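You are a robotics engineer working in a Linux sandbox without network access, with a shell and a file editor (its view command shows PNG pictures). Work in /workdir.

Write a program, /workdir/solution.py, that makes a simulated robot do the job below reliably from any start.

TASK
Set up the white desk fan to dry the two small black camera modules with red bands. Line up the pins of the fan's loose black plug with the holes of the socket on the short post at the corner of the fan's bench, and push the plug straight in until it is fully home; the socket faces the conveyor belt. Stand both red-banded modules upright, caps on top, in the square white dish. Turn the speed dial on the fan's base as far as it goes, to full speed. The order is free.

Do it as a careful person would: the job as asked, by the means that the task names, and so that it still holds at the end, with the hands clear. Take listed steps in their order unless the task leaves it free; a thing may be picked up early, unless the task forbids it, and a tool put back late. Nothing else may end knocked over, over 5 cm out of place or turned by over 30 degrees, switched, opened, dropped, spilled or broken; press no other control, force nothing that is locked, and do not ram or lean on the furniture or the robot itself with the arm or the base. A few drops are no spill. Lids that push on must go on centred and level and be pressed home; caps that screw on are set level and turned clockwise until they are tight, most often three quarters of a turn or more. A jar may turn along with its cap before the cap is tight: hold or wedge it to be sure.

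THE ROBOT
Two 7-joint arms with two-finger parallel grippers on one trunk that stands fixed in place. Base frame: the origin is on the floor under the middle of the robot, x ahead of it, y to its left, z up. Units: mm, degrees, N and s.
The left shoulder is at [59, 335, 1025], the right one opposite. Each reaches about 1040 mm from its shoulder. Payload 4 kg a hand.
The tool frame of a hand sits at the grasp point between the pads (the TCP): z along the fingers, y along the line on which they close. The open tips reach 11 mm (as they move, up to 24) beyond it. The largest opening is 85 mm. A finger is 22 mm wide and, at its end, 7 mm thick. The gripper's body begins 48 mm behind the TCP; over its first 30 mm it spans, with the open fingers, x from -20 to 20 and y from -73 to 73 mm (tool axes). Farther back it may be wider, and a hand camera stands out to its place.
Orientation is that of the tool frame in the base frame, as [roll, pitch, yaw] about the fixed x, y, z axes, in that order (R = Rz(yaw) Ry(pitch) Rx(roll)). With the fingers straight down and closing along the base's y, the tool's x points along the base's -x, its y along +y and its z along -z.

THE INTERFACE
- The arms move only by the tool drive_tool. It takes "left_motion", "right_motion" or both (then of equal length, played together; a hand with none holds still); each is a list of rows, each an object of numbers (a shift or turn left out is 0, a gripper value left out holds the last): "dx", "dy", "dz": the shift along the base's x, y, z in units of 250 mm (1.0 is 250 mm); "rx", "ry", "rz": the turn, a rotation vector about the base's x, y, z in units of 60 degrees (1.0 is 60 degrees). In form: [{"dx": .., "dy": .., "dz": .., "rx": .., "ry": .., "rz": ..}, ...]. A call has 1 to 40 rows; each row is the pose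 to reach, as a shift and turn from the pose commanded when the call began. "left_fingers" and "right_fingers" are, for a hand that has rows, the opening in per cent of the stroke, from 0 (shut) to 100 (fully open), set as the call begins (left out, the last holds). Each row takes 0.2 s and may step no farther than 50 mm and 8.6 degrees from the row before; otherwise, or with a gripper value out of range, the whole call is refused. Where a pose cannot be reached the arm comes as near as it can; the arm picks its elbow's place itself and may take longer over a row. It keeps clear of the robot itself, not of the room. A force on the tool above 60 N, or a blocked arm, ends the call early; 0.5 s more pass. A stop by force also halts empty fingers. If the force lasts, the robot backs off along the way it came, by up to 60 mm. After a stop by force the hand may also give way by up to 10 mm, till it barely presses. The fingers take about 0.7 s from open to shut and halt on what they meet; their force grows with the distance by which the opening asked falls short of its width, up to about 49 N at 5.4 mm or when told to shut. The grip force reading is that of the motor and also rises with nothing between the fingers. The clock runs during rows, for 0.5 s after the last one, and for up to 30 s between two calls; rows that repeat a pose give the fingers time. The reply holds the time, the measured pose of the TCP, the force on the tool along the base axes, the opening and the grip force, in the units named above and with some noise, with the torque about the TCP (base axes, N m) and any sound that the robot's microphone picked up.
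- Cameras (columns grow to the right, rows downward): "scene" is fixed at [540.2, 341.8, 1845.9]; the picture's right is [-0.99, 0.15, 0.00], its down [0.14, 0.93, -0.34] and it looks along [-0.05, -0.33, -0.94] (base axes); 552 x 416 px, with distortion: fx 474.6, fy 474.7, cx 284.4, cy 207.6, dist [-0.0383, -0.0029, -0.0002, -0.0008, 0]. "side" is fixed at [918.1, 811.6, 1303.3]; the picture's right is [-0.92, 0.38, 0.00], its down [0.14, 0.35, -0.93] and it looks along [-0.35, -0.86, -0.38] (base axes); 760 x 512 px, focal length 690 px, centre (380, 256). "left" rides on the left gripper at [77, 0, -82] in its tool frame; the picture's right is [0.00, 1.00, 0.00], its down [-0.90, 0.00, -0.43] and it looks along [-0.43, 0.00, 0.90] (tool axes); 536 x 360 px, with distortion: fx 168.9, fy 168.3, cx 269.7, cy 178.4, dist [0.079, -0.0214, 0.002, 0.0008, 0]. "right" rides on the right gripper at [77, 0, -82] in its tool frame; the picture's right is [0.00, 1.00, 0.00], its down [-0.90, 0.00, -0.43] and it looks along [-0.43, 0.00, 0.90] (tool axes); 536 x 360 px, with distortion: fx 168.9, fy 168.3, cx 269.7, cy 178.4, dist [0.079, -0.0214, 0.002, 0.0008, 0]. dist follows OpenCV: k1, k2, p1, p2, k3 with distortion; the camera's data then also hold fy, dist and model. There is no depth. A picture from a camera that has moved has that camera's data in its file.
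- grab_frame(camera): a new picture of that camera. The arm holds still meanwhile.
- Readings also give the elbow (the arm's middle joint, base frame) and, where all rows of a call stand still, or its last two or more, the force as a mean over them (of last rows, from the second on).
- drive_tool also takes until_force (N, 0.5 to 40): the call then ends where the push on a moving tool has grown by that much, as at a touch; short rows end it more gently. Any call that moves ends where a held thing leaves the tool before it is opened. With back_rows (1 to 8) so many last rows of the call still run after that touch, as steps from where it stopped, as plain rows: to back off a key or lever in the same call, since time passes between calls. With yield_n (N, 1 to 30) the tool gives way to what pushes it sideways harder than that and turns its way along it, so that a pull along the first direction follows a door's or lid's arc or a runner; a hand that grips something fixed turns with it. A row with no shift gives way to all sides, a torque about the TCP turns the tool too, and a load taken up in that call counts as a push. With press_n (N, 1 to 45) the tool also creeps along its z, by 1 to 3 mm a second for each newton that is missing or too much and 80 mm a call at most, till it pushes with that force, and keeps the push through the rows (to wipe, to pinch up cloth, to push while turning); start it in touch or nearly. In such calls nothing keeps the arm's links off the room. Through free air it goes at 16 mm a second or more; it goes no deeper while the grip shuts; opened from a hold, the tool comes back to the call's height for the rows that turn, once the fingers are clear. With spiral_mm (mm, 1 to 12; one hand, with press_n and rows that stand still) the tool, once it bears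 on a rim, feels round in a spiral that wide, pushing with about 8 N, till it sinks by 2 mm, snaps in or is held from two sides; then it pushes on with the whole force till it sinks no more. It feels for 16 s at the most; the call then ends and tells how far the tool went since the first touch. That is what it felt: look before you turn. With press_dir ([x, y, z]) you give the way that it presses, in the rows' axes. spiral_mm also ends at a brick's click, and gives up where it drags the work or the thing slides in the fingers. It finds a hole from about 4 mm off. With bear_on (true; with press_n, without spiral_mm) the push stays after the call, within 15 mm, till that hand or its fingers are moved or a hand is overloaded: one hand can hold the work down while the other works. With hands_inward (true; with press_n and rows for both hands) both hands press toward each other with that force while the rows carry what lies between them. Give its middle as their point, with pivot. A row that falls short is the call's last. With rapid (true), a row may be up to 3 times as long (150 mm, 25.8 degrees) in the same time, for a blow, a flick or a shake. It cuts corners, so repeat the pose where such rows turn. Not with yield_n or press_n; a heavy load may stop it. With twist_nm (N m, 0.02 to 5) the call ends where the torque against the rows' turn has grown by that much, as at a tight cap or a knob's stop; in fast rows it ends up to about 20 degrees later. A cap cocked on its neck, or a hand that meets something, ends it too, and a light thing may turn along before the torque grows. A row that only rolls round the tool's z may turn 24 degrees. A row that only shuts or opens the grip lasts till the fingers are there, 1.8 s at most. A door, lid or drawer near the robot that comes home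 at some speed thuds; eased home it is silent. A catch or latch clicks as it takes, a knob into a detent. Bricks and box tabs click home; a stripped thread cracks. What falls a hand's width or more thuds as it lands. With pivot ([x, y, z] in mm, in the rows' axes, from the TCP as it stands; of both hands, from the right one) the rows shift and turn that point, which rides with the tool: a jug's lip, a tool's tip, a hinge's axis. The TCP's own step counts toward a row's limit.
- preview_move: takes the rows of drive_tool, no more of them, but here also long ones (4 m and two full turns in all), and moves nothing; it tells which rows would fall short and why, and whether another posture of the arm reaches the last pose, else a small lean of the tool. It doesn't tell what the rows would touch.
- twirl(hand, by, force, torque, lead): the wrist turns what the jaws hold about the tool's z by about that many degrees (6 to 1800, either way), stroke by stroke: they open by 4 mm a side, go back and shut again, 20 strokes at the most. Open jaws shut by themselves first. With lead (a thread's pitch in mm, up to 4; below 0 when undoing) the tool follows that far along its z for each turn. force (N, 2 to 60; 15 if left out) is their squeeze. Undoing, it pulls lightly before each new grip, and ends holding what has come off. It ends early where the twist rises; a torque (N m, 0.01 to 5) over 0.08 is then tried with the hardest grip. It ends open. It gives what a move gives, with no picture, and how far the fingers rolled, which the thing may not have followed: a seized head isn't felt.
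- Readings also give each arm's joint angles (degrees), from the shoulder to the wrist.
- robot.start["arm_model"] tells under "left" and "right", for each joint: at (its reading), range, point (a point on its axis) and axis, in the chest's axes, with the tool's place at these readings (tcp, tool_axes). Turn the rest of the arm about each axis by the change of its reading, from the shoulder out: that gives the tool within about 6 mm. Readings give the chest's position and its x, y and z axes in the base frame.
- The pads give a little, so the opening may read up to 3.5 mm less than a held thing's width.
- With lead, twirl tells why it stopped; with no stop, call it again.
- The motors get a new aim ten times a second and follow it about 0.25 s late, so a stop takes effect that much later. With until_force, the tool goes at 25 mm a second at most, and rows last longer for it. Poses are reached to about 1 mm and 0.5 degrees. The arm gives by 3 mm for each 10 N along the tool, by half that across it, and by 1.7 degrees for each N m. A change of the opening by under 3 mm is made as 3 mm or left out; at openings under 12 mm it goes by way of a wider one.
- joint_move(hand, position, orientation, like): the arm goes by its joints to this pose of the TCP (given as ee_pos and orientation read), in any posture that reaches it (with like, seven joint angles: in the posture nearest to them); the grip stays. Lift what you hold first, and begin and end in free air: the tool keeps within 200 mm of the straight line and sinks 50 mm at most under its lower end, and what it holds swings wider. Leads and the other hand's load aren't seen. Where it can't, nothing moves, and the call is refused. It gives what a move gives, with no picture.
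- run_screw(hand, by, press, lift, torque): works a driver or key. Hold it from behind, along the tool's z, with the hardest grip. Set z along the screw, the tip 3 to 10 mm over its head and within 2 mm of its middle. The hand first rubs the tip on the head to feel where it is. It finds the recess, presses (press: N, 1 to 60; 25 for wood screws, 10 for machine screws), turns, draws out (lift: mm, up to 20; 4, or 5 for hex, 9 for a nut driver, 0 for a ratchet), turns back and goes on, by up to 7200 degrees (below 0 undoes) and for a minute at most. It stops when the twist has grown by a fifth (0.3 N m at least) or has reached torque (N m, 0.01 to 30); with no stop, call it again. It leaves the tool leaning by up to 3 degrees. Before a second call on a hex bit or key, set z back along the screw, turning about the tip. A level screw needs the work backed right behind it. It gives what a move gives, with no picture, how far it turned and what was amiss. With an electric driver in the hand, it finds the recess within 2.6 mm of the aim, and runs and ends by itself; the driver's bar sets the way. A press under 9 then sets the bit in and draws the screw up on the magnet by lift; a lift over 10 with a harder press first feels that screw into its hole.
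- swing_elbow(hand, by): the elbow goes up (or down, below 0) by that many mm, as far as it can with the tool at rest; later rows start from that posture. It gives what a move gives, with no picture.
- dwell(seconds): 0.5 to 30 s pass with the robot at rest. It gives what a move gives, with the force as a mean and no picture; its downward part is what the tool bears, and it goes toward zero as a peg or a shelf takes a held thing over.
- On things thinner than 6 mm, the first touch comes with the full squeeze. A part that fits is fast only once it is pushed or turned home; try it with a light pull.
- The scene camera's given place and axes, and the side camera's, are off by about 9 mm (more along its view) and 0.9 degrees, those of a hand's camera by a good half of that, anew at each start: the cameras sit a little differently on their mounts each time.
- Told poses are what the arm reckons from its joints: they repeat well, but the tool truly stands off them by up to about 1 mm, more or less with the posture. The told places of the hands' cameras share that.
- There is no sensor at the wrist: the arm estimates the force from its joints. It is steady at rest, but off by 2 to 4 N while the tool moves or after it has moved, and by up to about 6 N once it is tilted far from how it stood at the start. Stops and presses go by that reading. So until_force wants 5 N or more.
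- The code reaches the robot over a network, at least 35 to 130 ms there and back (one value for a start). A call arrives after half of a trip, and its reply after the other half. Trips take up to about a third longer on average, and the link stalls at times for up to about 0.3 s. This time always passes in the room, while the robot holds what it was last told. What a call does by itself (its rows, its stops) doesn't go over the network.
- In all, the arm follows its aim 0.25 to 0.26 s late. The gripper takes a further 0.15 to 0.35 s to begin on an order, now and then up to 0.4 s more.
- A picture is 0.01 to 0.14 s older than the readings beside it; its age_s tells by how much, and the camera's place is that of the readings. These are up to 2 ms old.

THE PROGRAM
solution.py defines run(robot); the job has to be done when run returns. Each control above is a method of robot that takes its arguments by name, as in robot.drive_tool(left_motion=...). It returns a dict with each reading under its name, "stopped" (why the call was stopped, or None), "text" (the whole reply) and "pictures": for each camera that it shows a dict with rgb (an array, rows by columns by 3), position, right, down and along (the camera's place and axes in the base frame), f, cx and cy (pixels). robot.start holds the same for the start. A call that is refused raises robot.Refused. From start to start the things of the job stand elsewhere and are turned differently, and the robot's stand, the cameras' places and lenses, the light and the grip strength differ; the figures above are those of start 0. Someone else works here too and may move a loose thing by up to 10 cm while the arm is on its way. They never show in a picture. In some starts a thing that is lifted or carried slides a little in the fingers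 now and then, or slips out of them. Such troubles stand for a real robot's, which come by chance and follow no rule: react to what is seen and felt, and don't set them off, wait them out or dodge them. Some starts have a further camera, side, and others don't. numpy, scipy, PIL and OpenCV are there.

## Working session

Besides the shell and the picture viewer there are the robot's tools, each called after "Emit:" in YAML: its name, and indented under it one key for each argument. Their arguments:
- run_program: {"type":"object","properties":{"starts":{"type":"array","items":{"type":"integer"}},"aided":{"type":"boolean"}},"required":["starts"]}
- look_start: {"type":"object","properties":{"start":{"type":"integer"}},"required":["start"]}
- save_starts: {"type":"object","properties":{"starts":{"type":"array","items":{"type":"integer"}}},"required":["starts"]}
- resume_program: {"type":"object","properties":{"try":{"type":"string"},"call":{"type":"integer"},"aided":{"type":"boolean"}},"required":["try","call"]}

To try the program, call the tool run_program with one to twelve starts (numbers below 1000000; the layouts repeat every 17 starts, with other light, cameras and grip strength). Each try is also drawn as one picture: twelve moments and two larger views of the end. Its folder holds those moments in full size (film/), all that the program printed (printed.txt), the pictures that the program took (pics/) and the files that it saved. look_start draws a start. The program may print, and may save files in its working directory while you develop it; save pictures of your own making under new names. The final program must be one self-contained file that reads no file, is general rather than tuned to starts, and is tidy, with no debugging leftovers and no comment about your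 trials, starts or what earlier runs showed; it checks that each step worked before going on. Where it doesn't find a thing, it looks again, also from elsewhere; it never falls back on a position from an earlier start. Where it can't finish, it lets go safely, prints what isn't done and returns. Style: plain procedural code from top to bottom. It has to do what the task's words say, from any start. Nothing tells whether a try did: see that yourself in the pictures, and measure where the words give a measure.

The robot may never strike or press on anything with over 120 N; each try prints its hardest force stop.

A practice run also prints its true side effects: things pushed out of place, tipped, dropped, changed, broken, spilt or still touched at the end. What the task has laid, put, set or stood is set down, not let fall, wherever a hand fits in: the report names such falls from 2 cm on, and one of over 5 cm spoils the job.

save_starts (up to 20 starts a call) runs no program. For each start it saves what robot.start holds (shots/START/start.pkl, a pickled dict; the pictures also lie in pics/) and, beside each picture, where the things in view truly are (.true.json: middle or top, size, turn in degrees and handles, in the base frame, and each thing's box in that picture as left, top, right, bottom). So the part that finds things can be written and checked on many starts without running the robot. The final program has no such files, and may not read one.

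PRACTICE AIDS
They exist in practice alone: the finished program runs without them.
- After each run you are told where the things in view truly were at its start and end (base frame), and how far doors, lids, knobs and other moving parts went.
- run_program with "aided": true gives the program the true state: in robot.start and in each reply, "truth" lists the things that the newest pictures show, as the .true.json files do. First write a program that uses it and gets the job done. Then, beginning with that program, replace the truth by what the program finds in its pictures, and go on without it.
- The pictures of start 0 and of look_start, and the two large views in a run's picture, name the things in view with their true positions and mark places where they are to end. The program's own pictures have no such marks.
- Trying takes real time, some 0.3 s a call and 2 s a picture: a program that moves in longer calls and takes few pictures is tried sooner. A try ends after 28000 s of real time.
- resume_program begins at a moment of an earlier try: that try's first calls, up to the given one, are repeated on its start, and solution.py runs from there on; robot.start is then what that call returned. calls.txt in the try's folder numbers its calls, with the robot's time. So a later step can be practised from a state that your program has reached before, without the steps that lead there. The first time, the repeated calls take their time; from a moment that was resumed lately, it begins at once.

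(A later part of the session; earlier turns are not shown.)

Emit:
run_program:
  starts: [412,413,414,415,416]

```text
start 412: the program ran to its end; ended at 532 s after 254 calls; force stops 0; side effects: none; picture: runs/048_start412/film.png
truly, at the start (base frame, mm): desk fan plug middle [724.0, 90.0, 778.0], turned -159.0 degrees; socket middle [352.0, -1.0, 845.0], turned 135.0 degrees; red-banded reject module middle [636.0, 141.0, 770.0], turned 135.0 degrees; weighing dish top [882.0, -59.0, 763.0], turned -152.0 degrees; red-banded reject module middle [544.0, 191.0, 770.0], turned 135.0 degrees; desk fan speed dial middle [669.0, -133.0, 807.0], turned to 0.0 degrees (shut 0.0, open 120.0); desk fan vanes middle [643.0, -143.0, 1025.0], turned to -0.0 degrees (shut 0.0, open 180.0); desk fan middle [604.0, -157.0, 959.0], turned 110.0 degrees; round cap middle [544.0, 191.0, 777.0], turned 135.0 degrees
truly, at the end (base frame, mm): desk fan plug middle [362.0, 9.0, 845.0], turned 136.0 degrees; socket middle [352.0, -1.0, 845.0], turned 135.0 degrees; red-banded reject module middle [875.0, -54.0, 774.0], turned 136.0 degrees; weighing dish top [882.0, -59.0, 763.0], turned -152.0 degrees; red-banded reject module middle [904.0, -75.0, 774.0], turned 135.0 degrees; desk fan speed dial middle [668.0, -132.0, 807.0], turned to 120.0 degrees (shut 0.0, open 120.0); desk fan cord middle [459.0, 3.0, 773.0]; desk fan vanes middle [642.0, -142.0, 1025.0], turned to 312325.2 degrees (shut 0.0, open 180.0)
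truly, parts that move: desk fan speed dial turns from 0 (shut) to 120 (open) degrees: 0 at the start, 0 to 120 on the way, 120 at the end; desk fan vanes turns from 0 (shut) to 180 (open) degrees: -0 at the start, -0 to 312325 on the way, 312325 at the end; belt speed dial turns from 0 (shut) to 180 (open) degrees: 0 at the start, 0 to 0 on the way, 0 at the end; emergency stop knob slides from 0 (shut) to 7 (open) mm: 0 at the start, 0 to 0 on the way, 0 at the end; belt main switch turns from 0 (shut) to 90 (open) degrees: 0 at the start, 0 to 0 on the way, 0 at the end
All done.

start 413: the program ran to its end; ended at 414 s after 212 calls; force stops 0; side effects: none; picture: runs/048_start413/film.png
truly, at the start (base frame, mm): desk fan plug middle [561.0, 105.0, 781.0], turned 113.0 degrees; socket middle [423.0, -1.0, 845.0], turned 135.0 degrees; red-banded reject module middle [707.0, 141.0, 770.0], turned 135.0 degrees; weighing dish top [856.0, 97.0, 763.0], turned -97.0 degrees; red-banded reject module middle [615.0, 191.0, 770.0], turned 135.0 degrees; desk fan speed dial middle [740.0, -133.0, 807.0], turned to 0.0 degrees (shut 0.0, open 120.0); desk fan vanes middle [713.0, -143.0, 1025.0], turned to -0.0 degrees (shut 0.0, open 180.0); desk fan middle [674.0, -157.0, 959.0], turned 110.0 degrees
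truly, at the end (base frame, mm): desk fan plug middle [433.0, 8.0, 845.0], turned 135.0 degrees; socket middle [423.0, -1.0, 845.0], turned 135.0 degrees; red-banded reject module middle [837.0, 92.0, 774.0], turned 155.0 degrees; weighing dish top [856.0, 97.0, 763.0], turned -97.0 degrees; red-banded reject module middle [877.0, 95.0, 774.0], turned 135.0 degrees; desk fan speed dial middle [740.0, -133.0, 807.0], turned to 120.0 degrees (shut 0.0, open 120.0)
truly, parts that move: desk fan speed dial turns from 0 (shut) to 120 (open) degrees: 0 at the start, 0 to 120 on the way, 120 at the end; desk fan vanes turns from 0 (shut) to 180 (open) degrees: -0 at the start, -0 to 342860 on the way, 342860 at the end; belt speed dial turns from 0 (shut) to 180 (open) degrees: 0 at the start, 0 to 0 on the way, 0 at the end
All done.

start 414: the program ran to its end; ended at 435 s after 212 calls; force stops 0; side effects: none; picture: runs/048_start414/film.png
truly, at the start (base frame, mm): desk fan plug middle [482.0, 138.0, 781.0], turned 82.0 degrees; socket middle [352.0, -1.0, 845.0], turned 135.0 degrees; red-banded reject module middle [636.0, 141.0, 770.0], turned 135.0 degrees; weighing dish top [907.0, -106.0, 763.0], turned -119.0 degrees; red-banded reject module middle [544.0, 191.0, 770.0], turned 135.0 degrees; desk fan speed dial middle [669.0, -133.0, 807.0], turned to 0.0 degrees (shut 0.0, open 120.0); desk fan vanes middle [643.0, -143.0, 1025.0], turned to -0.0 degrees (shut 0.0, open 180.0); desk fan middle [604.0, -157.0, 959.0], turned 110.0 degrees
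truly, at the end (base frame, mm): desk fan plug middle [362.0, 8.0, 845.0], turned 135.0 degrees; socket middle [352.0, -1.0, 845.0], turned 135.0 degrees; red-banded reject module middle [919.0, -126.0, 774.0], turned 154.0 degrees; weighing dish top [907.0, -106.0, 763.0], turned -119.0 degrees; red-banded reject module middle [898.0, -97.0, 774.0], turned 155.0 degrees; desk fan speed dial middle [669.0, -133.0, 807.0], turned to 120.0 degrees (shut 0.0, open 120.0)
truly, parts that move: desk fan speed dial turns from 0 (shut) to 120 (open) degrees: 0 at the start, 0 to 120 on the way, 120 at the end; desk fan vanes turns from 0 (shut) to 180 (open) degrees: -0 at the start, -0 to 319412 on the way, 319412 at the end; belt speed dial turns from 0 (shut) to 180 (open) degrees: 0 at the start, 0 to 0 on the way, 0 at the end; emergency stop knob slides from 0 (shut) to 7 (open) mm: 0 at the start, 0 to 0 on the way, 0 at the end; belt main switch turns from 0 (shut) to 90 (open) degrees: 0 at the start, 0 to 0 on the way, 0 at the end
All done.

start 415: the program ran to its end; ended at 442 s after 214 calls; force stops 0; side effects: none; picture: runs/048_start415/film.png
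truly, at the start (base frame, mm): desk fan plug middle [709.0, 100.0, 780.0], turned 68.0 degrees; socket middle [387.0, 34.0, 845.0], turned 135.0 degrees; red-banded reject module middle [672.0, 177.0, 770.0], turned 135.0 degrees; weighing dish top [990.0, -17.0, 763.0], turned 115.0 degrees; red-banded reject module middle [580.0, 226.0, 770.0], turned 135.0 degrees; desk fan speed dial middle [705.0, -98.0, 807.0], turned to 0.0 degrees (shut 0.0, open 120.0); desk fan vanes middle [678.0, -108.0, 1025.0], turned to -0.0 degrees (shut 0.0, open 180.0); desk fan middle [639.0, -122.0, 959.0], turned 110.0 degrees; round cap middle [580.0, 226.0, 777.0], turned 135.0 degrees; round cap middle [672.0, 177.0, 777.0], turned 135.0 degrees
truly, at the end (base frame, mm): desk fan plug middle [397.0, 44.0, 845.0], turned 135.0 degrees; socket middle [387.0, 34.0, 845.0], turned 135.0 degrees; red-banded reject module middle [976.0, -35.0, 774.0], turned 149.0 degrees; weighing dish top [990.0, -17.0, 763.0], turned 115.0 degrees; red-banded reject module middle [967.0, -2.0, 774.0], turned 162.0 degrees; desk fan speed dial middle [705.0, -98.0, 807.0], turned to 120.0 degrees (shut 0.0, open 120.0); desk fan cord middle [502.0, 36.0, 770.0]; desk fan vanes middle [678.0, -107.0, 1025.0], turned to 359707.1 degrees (shut 0.0, open 180.0)
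truly, parts that move: desk fan speed dial turns from 0 (shut) to 120 (open) degrees: 0 at the start, 0 to 120 on the way, 120 at the end; desk fan vanes turns from 0 (shut) to 180 (open) degrees: -0 at the start, -0 to 359707 on the way, 359707 at the end; belt speed dial turns from 0 (shut) to 180 (open) degrees: 0 at the start, 0 to 0 on the way, 0 at the end; belt main switch turns from 0 (shut) to 90 (open) degrees: 0 at the start, 0 to 0 on the way, 0 at the end; belt start button slides from 0 (shut) to 4 (open) mm: -0 at the start, -0 to -0 on the way, -0 at the end; tester hood turns from 0 (shut) to 105 (open) degrees: -0 at the start, -0 to -0 on the way, -0 at the end; belt stop button slides from 0 (shut) to 4 (open) mm: -0 at the start, -0 to -0 on the way, -0 at the end; emergency stop knob slides from 0 (shut) to 7 (open) mm: 0 at the start, 0 to 0 on the way, 0 at the end
All done.

start 416: the program ran to its end; ended at 467 s after 223 calls; force stops 0; side effects: none; picture: runs/048_start416/film.png
truly, at the start (base frame, mm): desk fan plug middle [507.0, 152.0, 781.0], turned 69.0 degrees; socket middle [352.0, -1.0, 845.0], turned 135.0 degrees; red-banded reject module middle [636.0, 141.0, 770.0], turned 135.0 degrees; weighing dish top [826.0, 55.0, 763.0], turned 63.0 degrees; red-banded reject module middle [544.0, 191.0, 770.0], turned 135.0 degrees; desk fan speed dial middle [669.0, -133.0, 807.0], turned to 0.0 degrees (shut 0.0, open 120.0); desk fan vanes middle [643.0, -143.0, 1025.0], turned to -0.0 degrees (shut 0.0, open 180.0); desk fan middle [604.0, -157.0, 959.0], turned 110.0 degrees; desk fan cord middle [551.0, 45.0, 769.0]
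truly, at the end (base frame, mm): desk fan plug middle [362.0, 8.0, 845.0], turned 135.0 degrees; socket middle [352.0, -1.0, 845.0], turned 135.0 degrees; red-banded reject module middle [812.0, 68.0, 774.0], turned 157.0 degrees; weighing dish top [826.0, 55.0, 763.0], turned 63.0 degrees; red-banded reject module middle [843.0, 47.0, 774.0], turned -140.0 degrees; desk fan speed dial middle [669.0, -133.0, 807.0], turned to 120.0 degrees (shut 0.0, open 120.0)
truly, parts that move: desk fan speed dial turns from 0 (shut) to 120 (open) degrees: 0 at the start, 0 to 120 on the way, 120 at the end; desk fan vanes turns from 0 (shut) to 180 (open) degrees: -0 at the start, -0 to 310426 on the way, 310426 at the end; belt speed dial turns from 0 (shut) to 180 (open) degrees: 0 at the start, 0 to 0 on the way, 0 at the end; belt main switch turns from 0 (shut) to 90 (open) degrees: 0 at the start, 0 to 0 on the way, 0 at the end; emergency stop knob slides from 0 (shut) to 7 (open) mm: 0 at the start, 0 to 0 on the way, 0 at the end; belt stop button slides from 0 (shut) to 4 (open) mm: -0 at the start, -0 to -0 on the way, -0 at the end; belt start button slides from 0 (shut) to 4 (open) mm: -0 at the start, -0 to -0 on the way, -0 at the end
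All done.
```

```bash
cd /workdir && for d in runs/047_start4* runs/048_start4*; do echo "== $d"; cat $d/printed.txt | cut -c1-220; done; ls runs/048_start412
```

```text
== runs/047_start400
All done.
== runs/047_start401
All done.
== runs/047_start402
All done.
== runs/047_start403
All done.
== runs/047_start404
All done.
== runs/047_start405
All done.
== runs/047_start406
stand_modules: the module slipped out of the fingers
stand_modules: the module slipped out of the fingers
All done.
== runs/047_start407
All done.
== runs/047_start408
All done.
== runs/047_start409
All done.
== runs/047_start410
All done.
== runs/047_start411
All done.
== runs/048_start412
All done.
== runs/048_start413
All done.
== runs/048_start414
All done.
== runs/048_start415
All done.
== runs/048_start416
All done.
calls.txt
film
film.png
pics
printed.txt
solution.py
```

View /workdir/runs/048_start412/film.png

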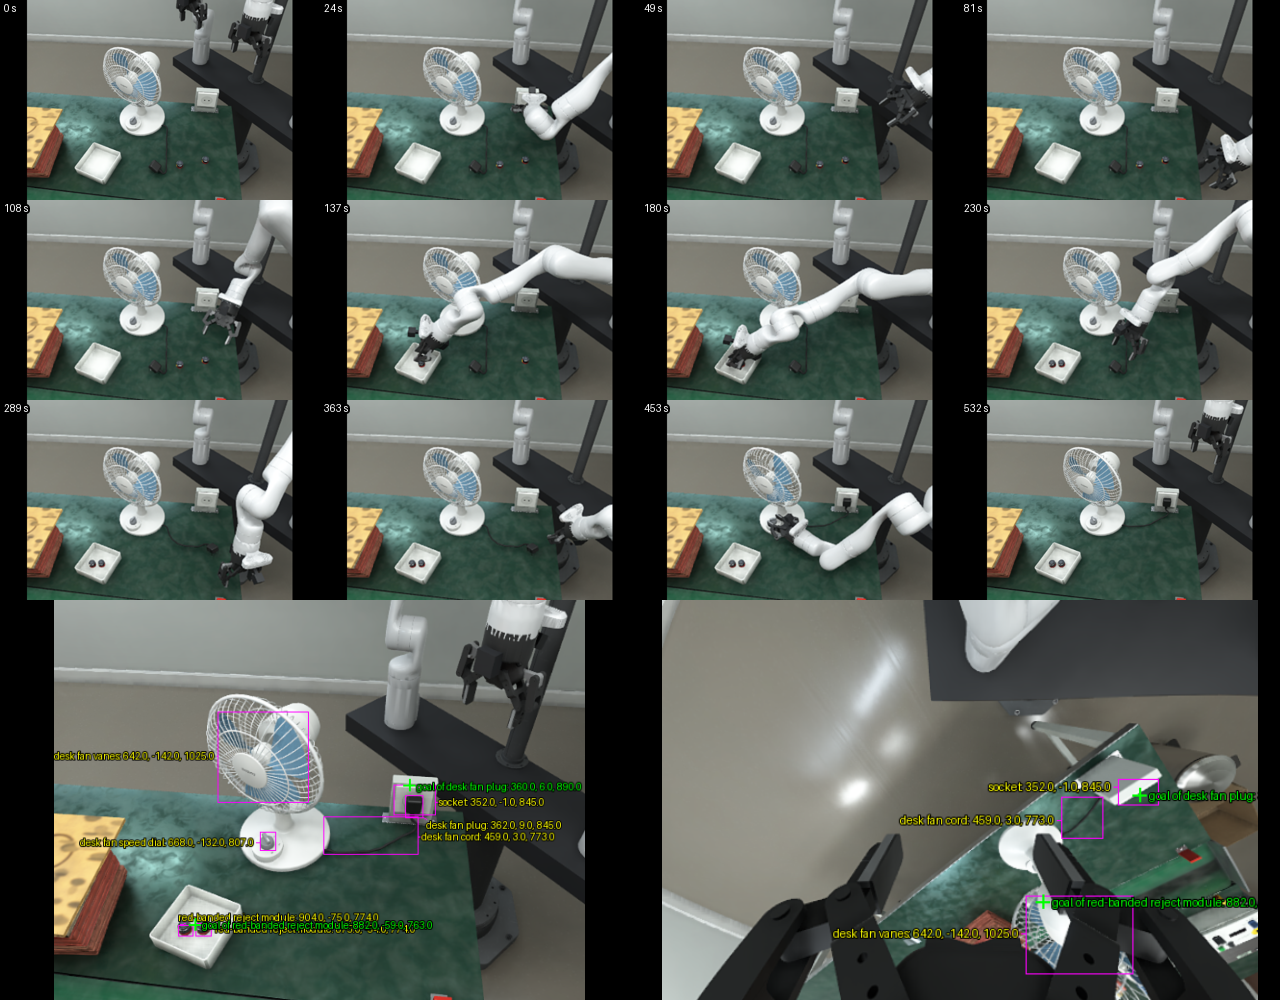

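View /workdir/runs/048_start415/film.png

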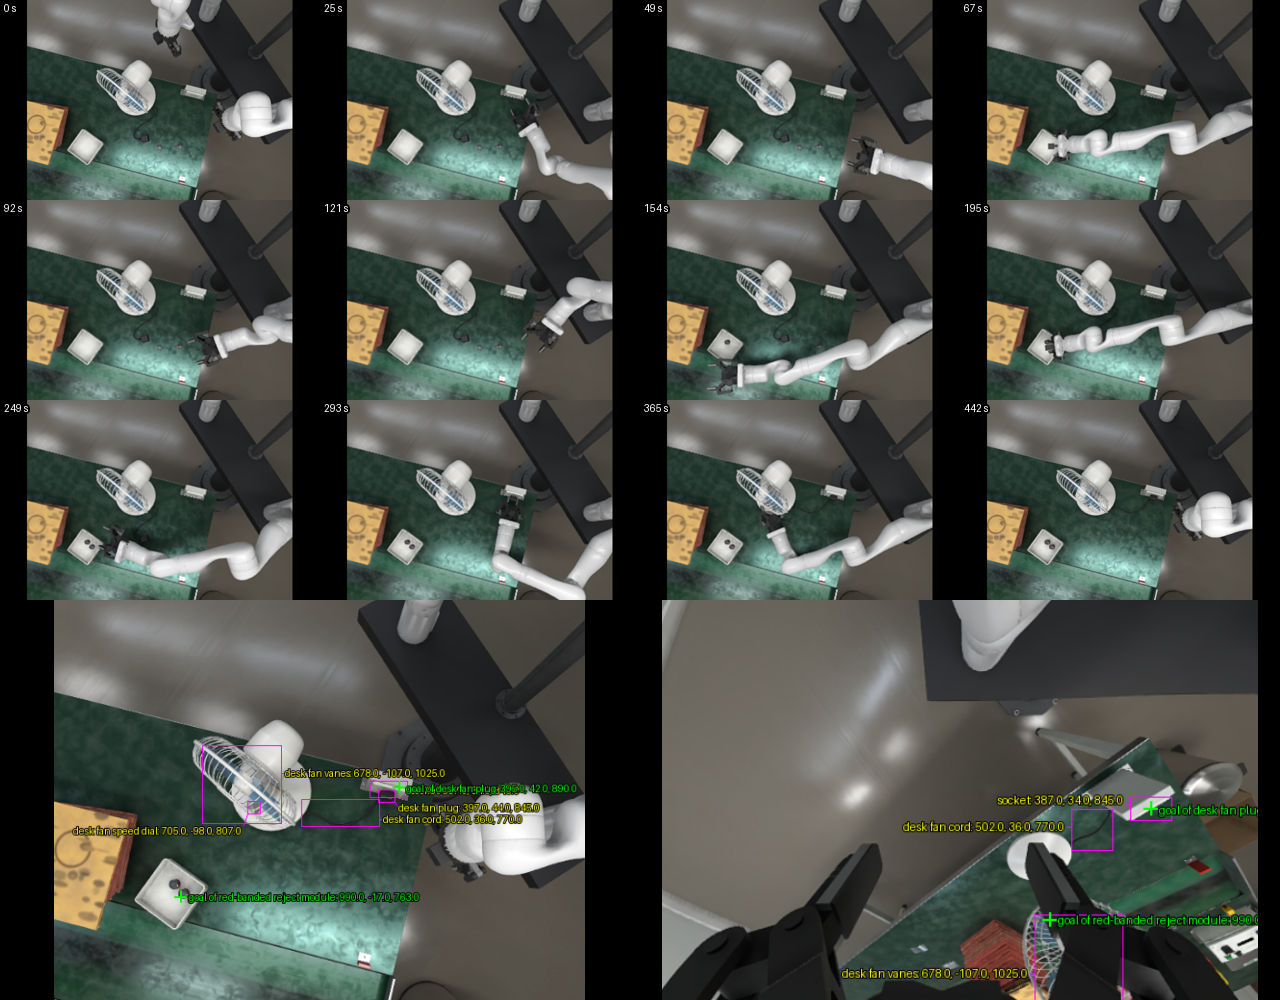

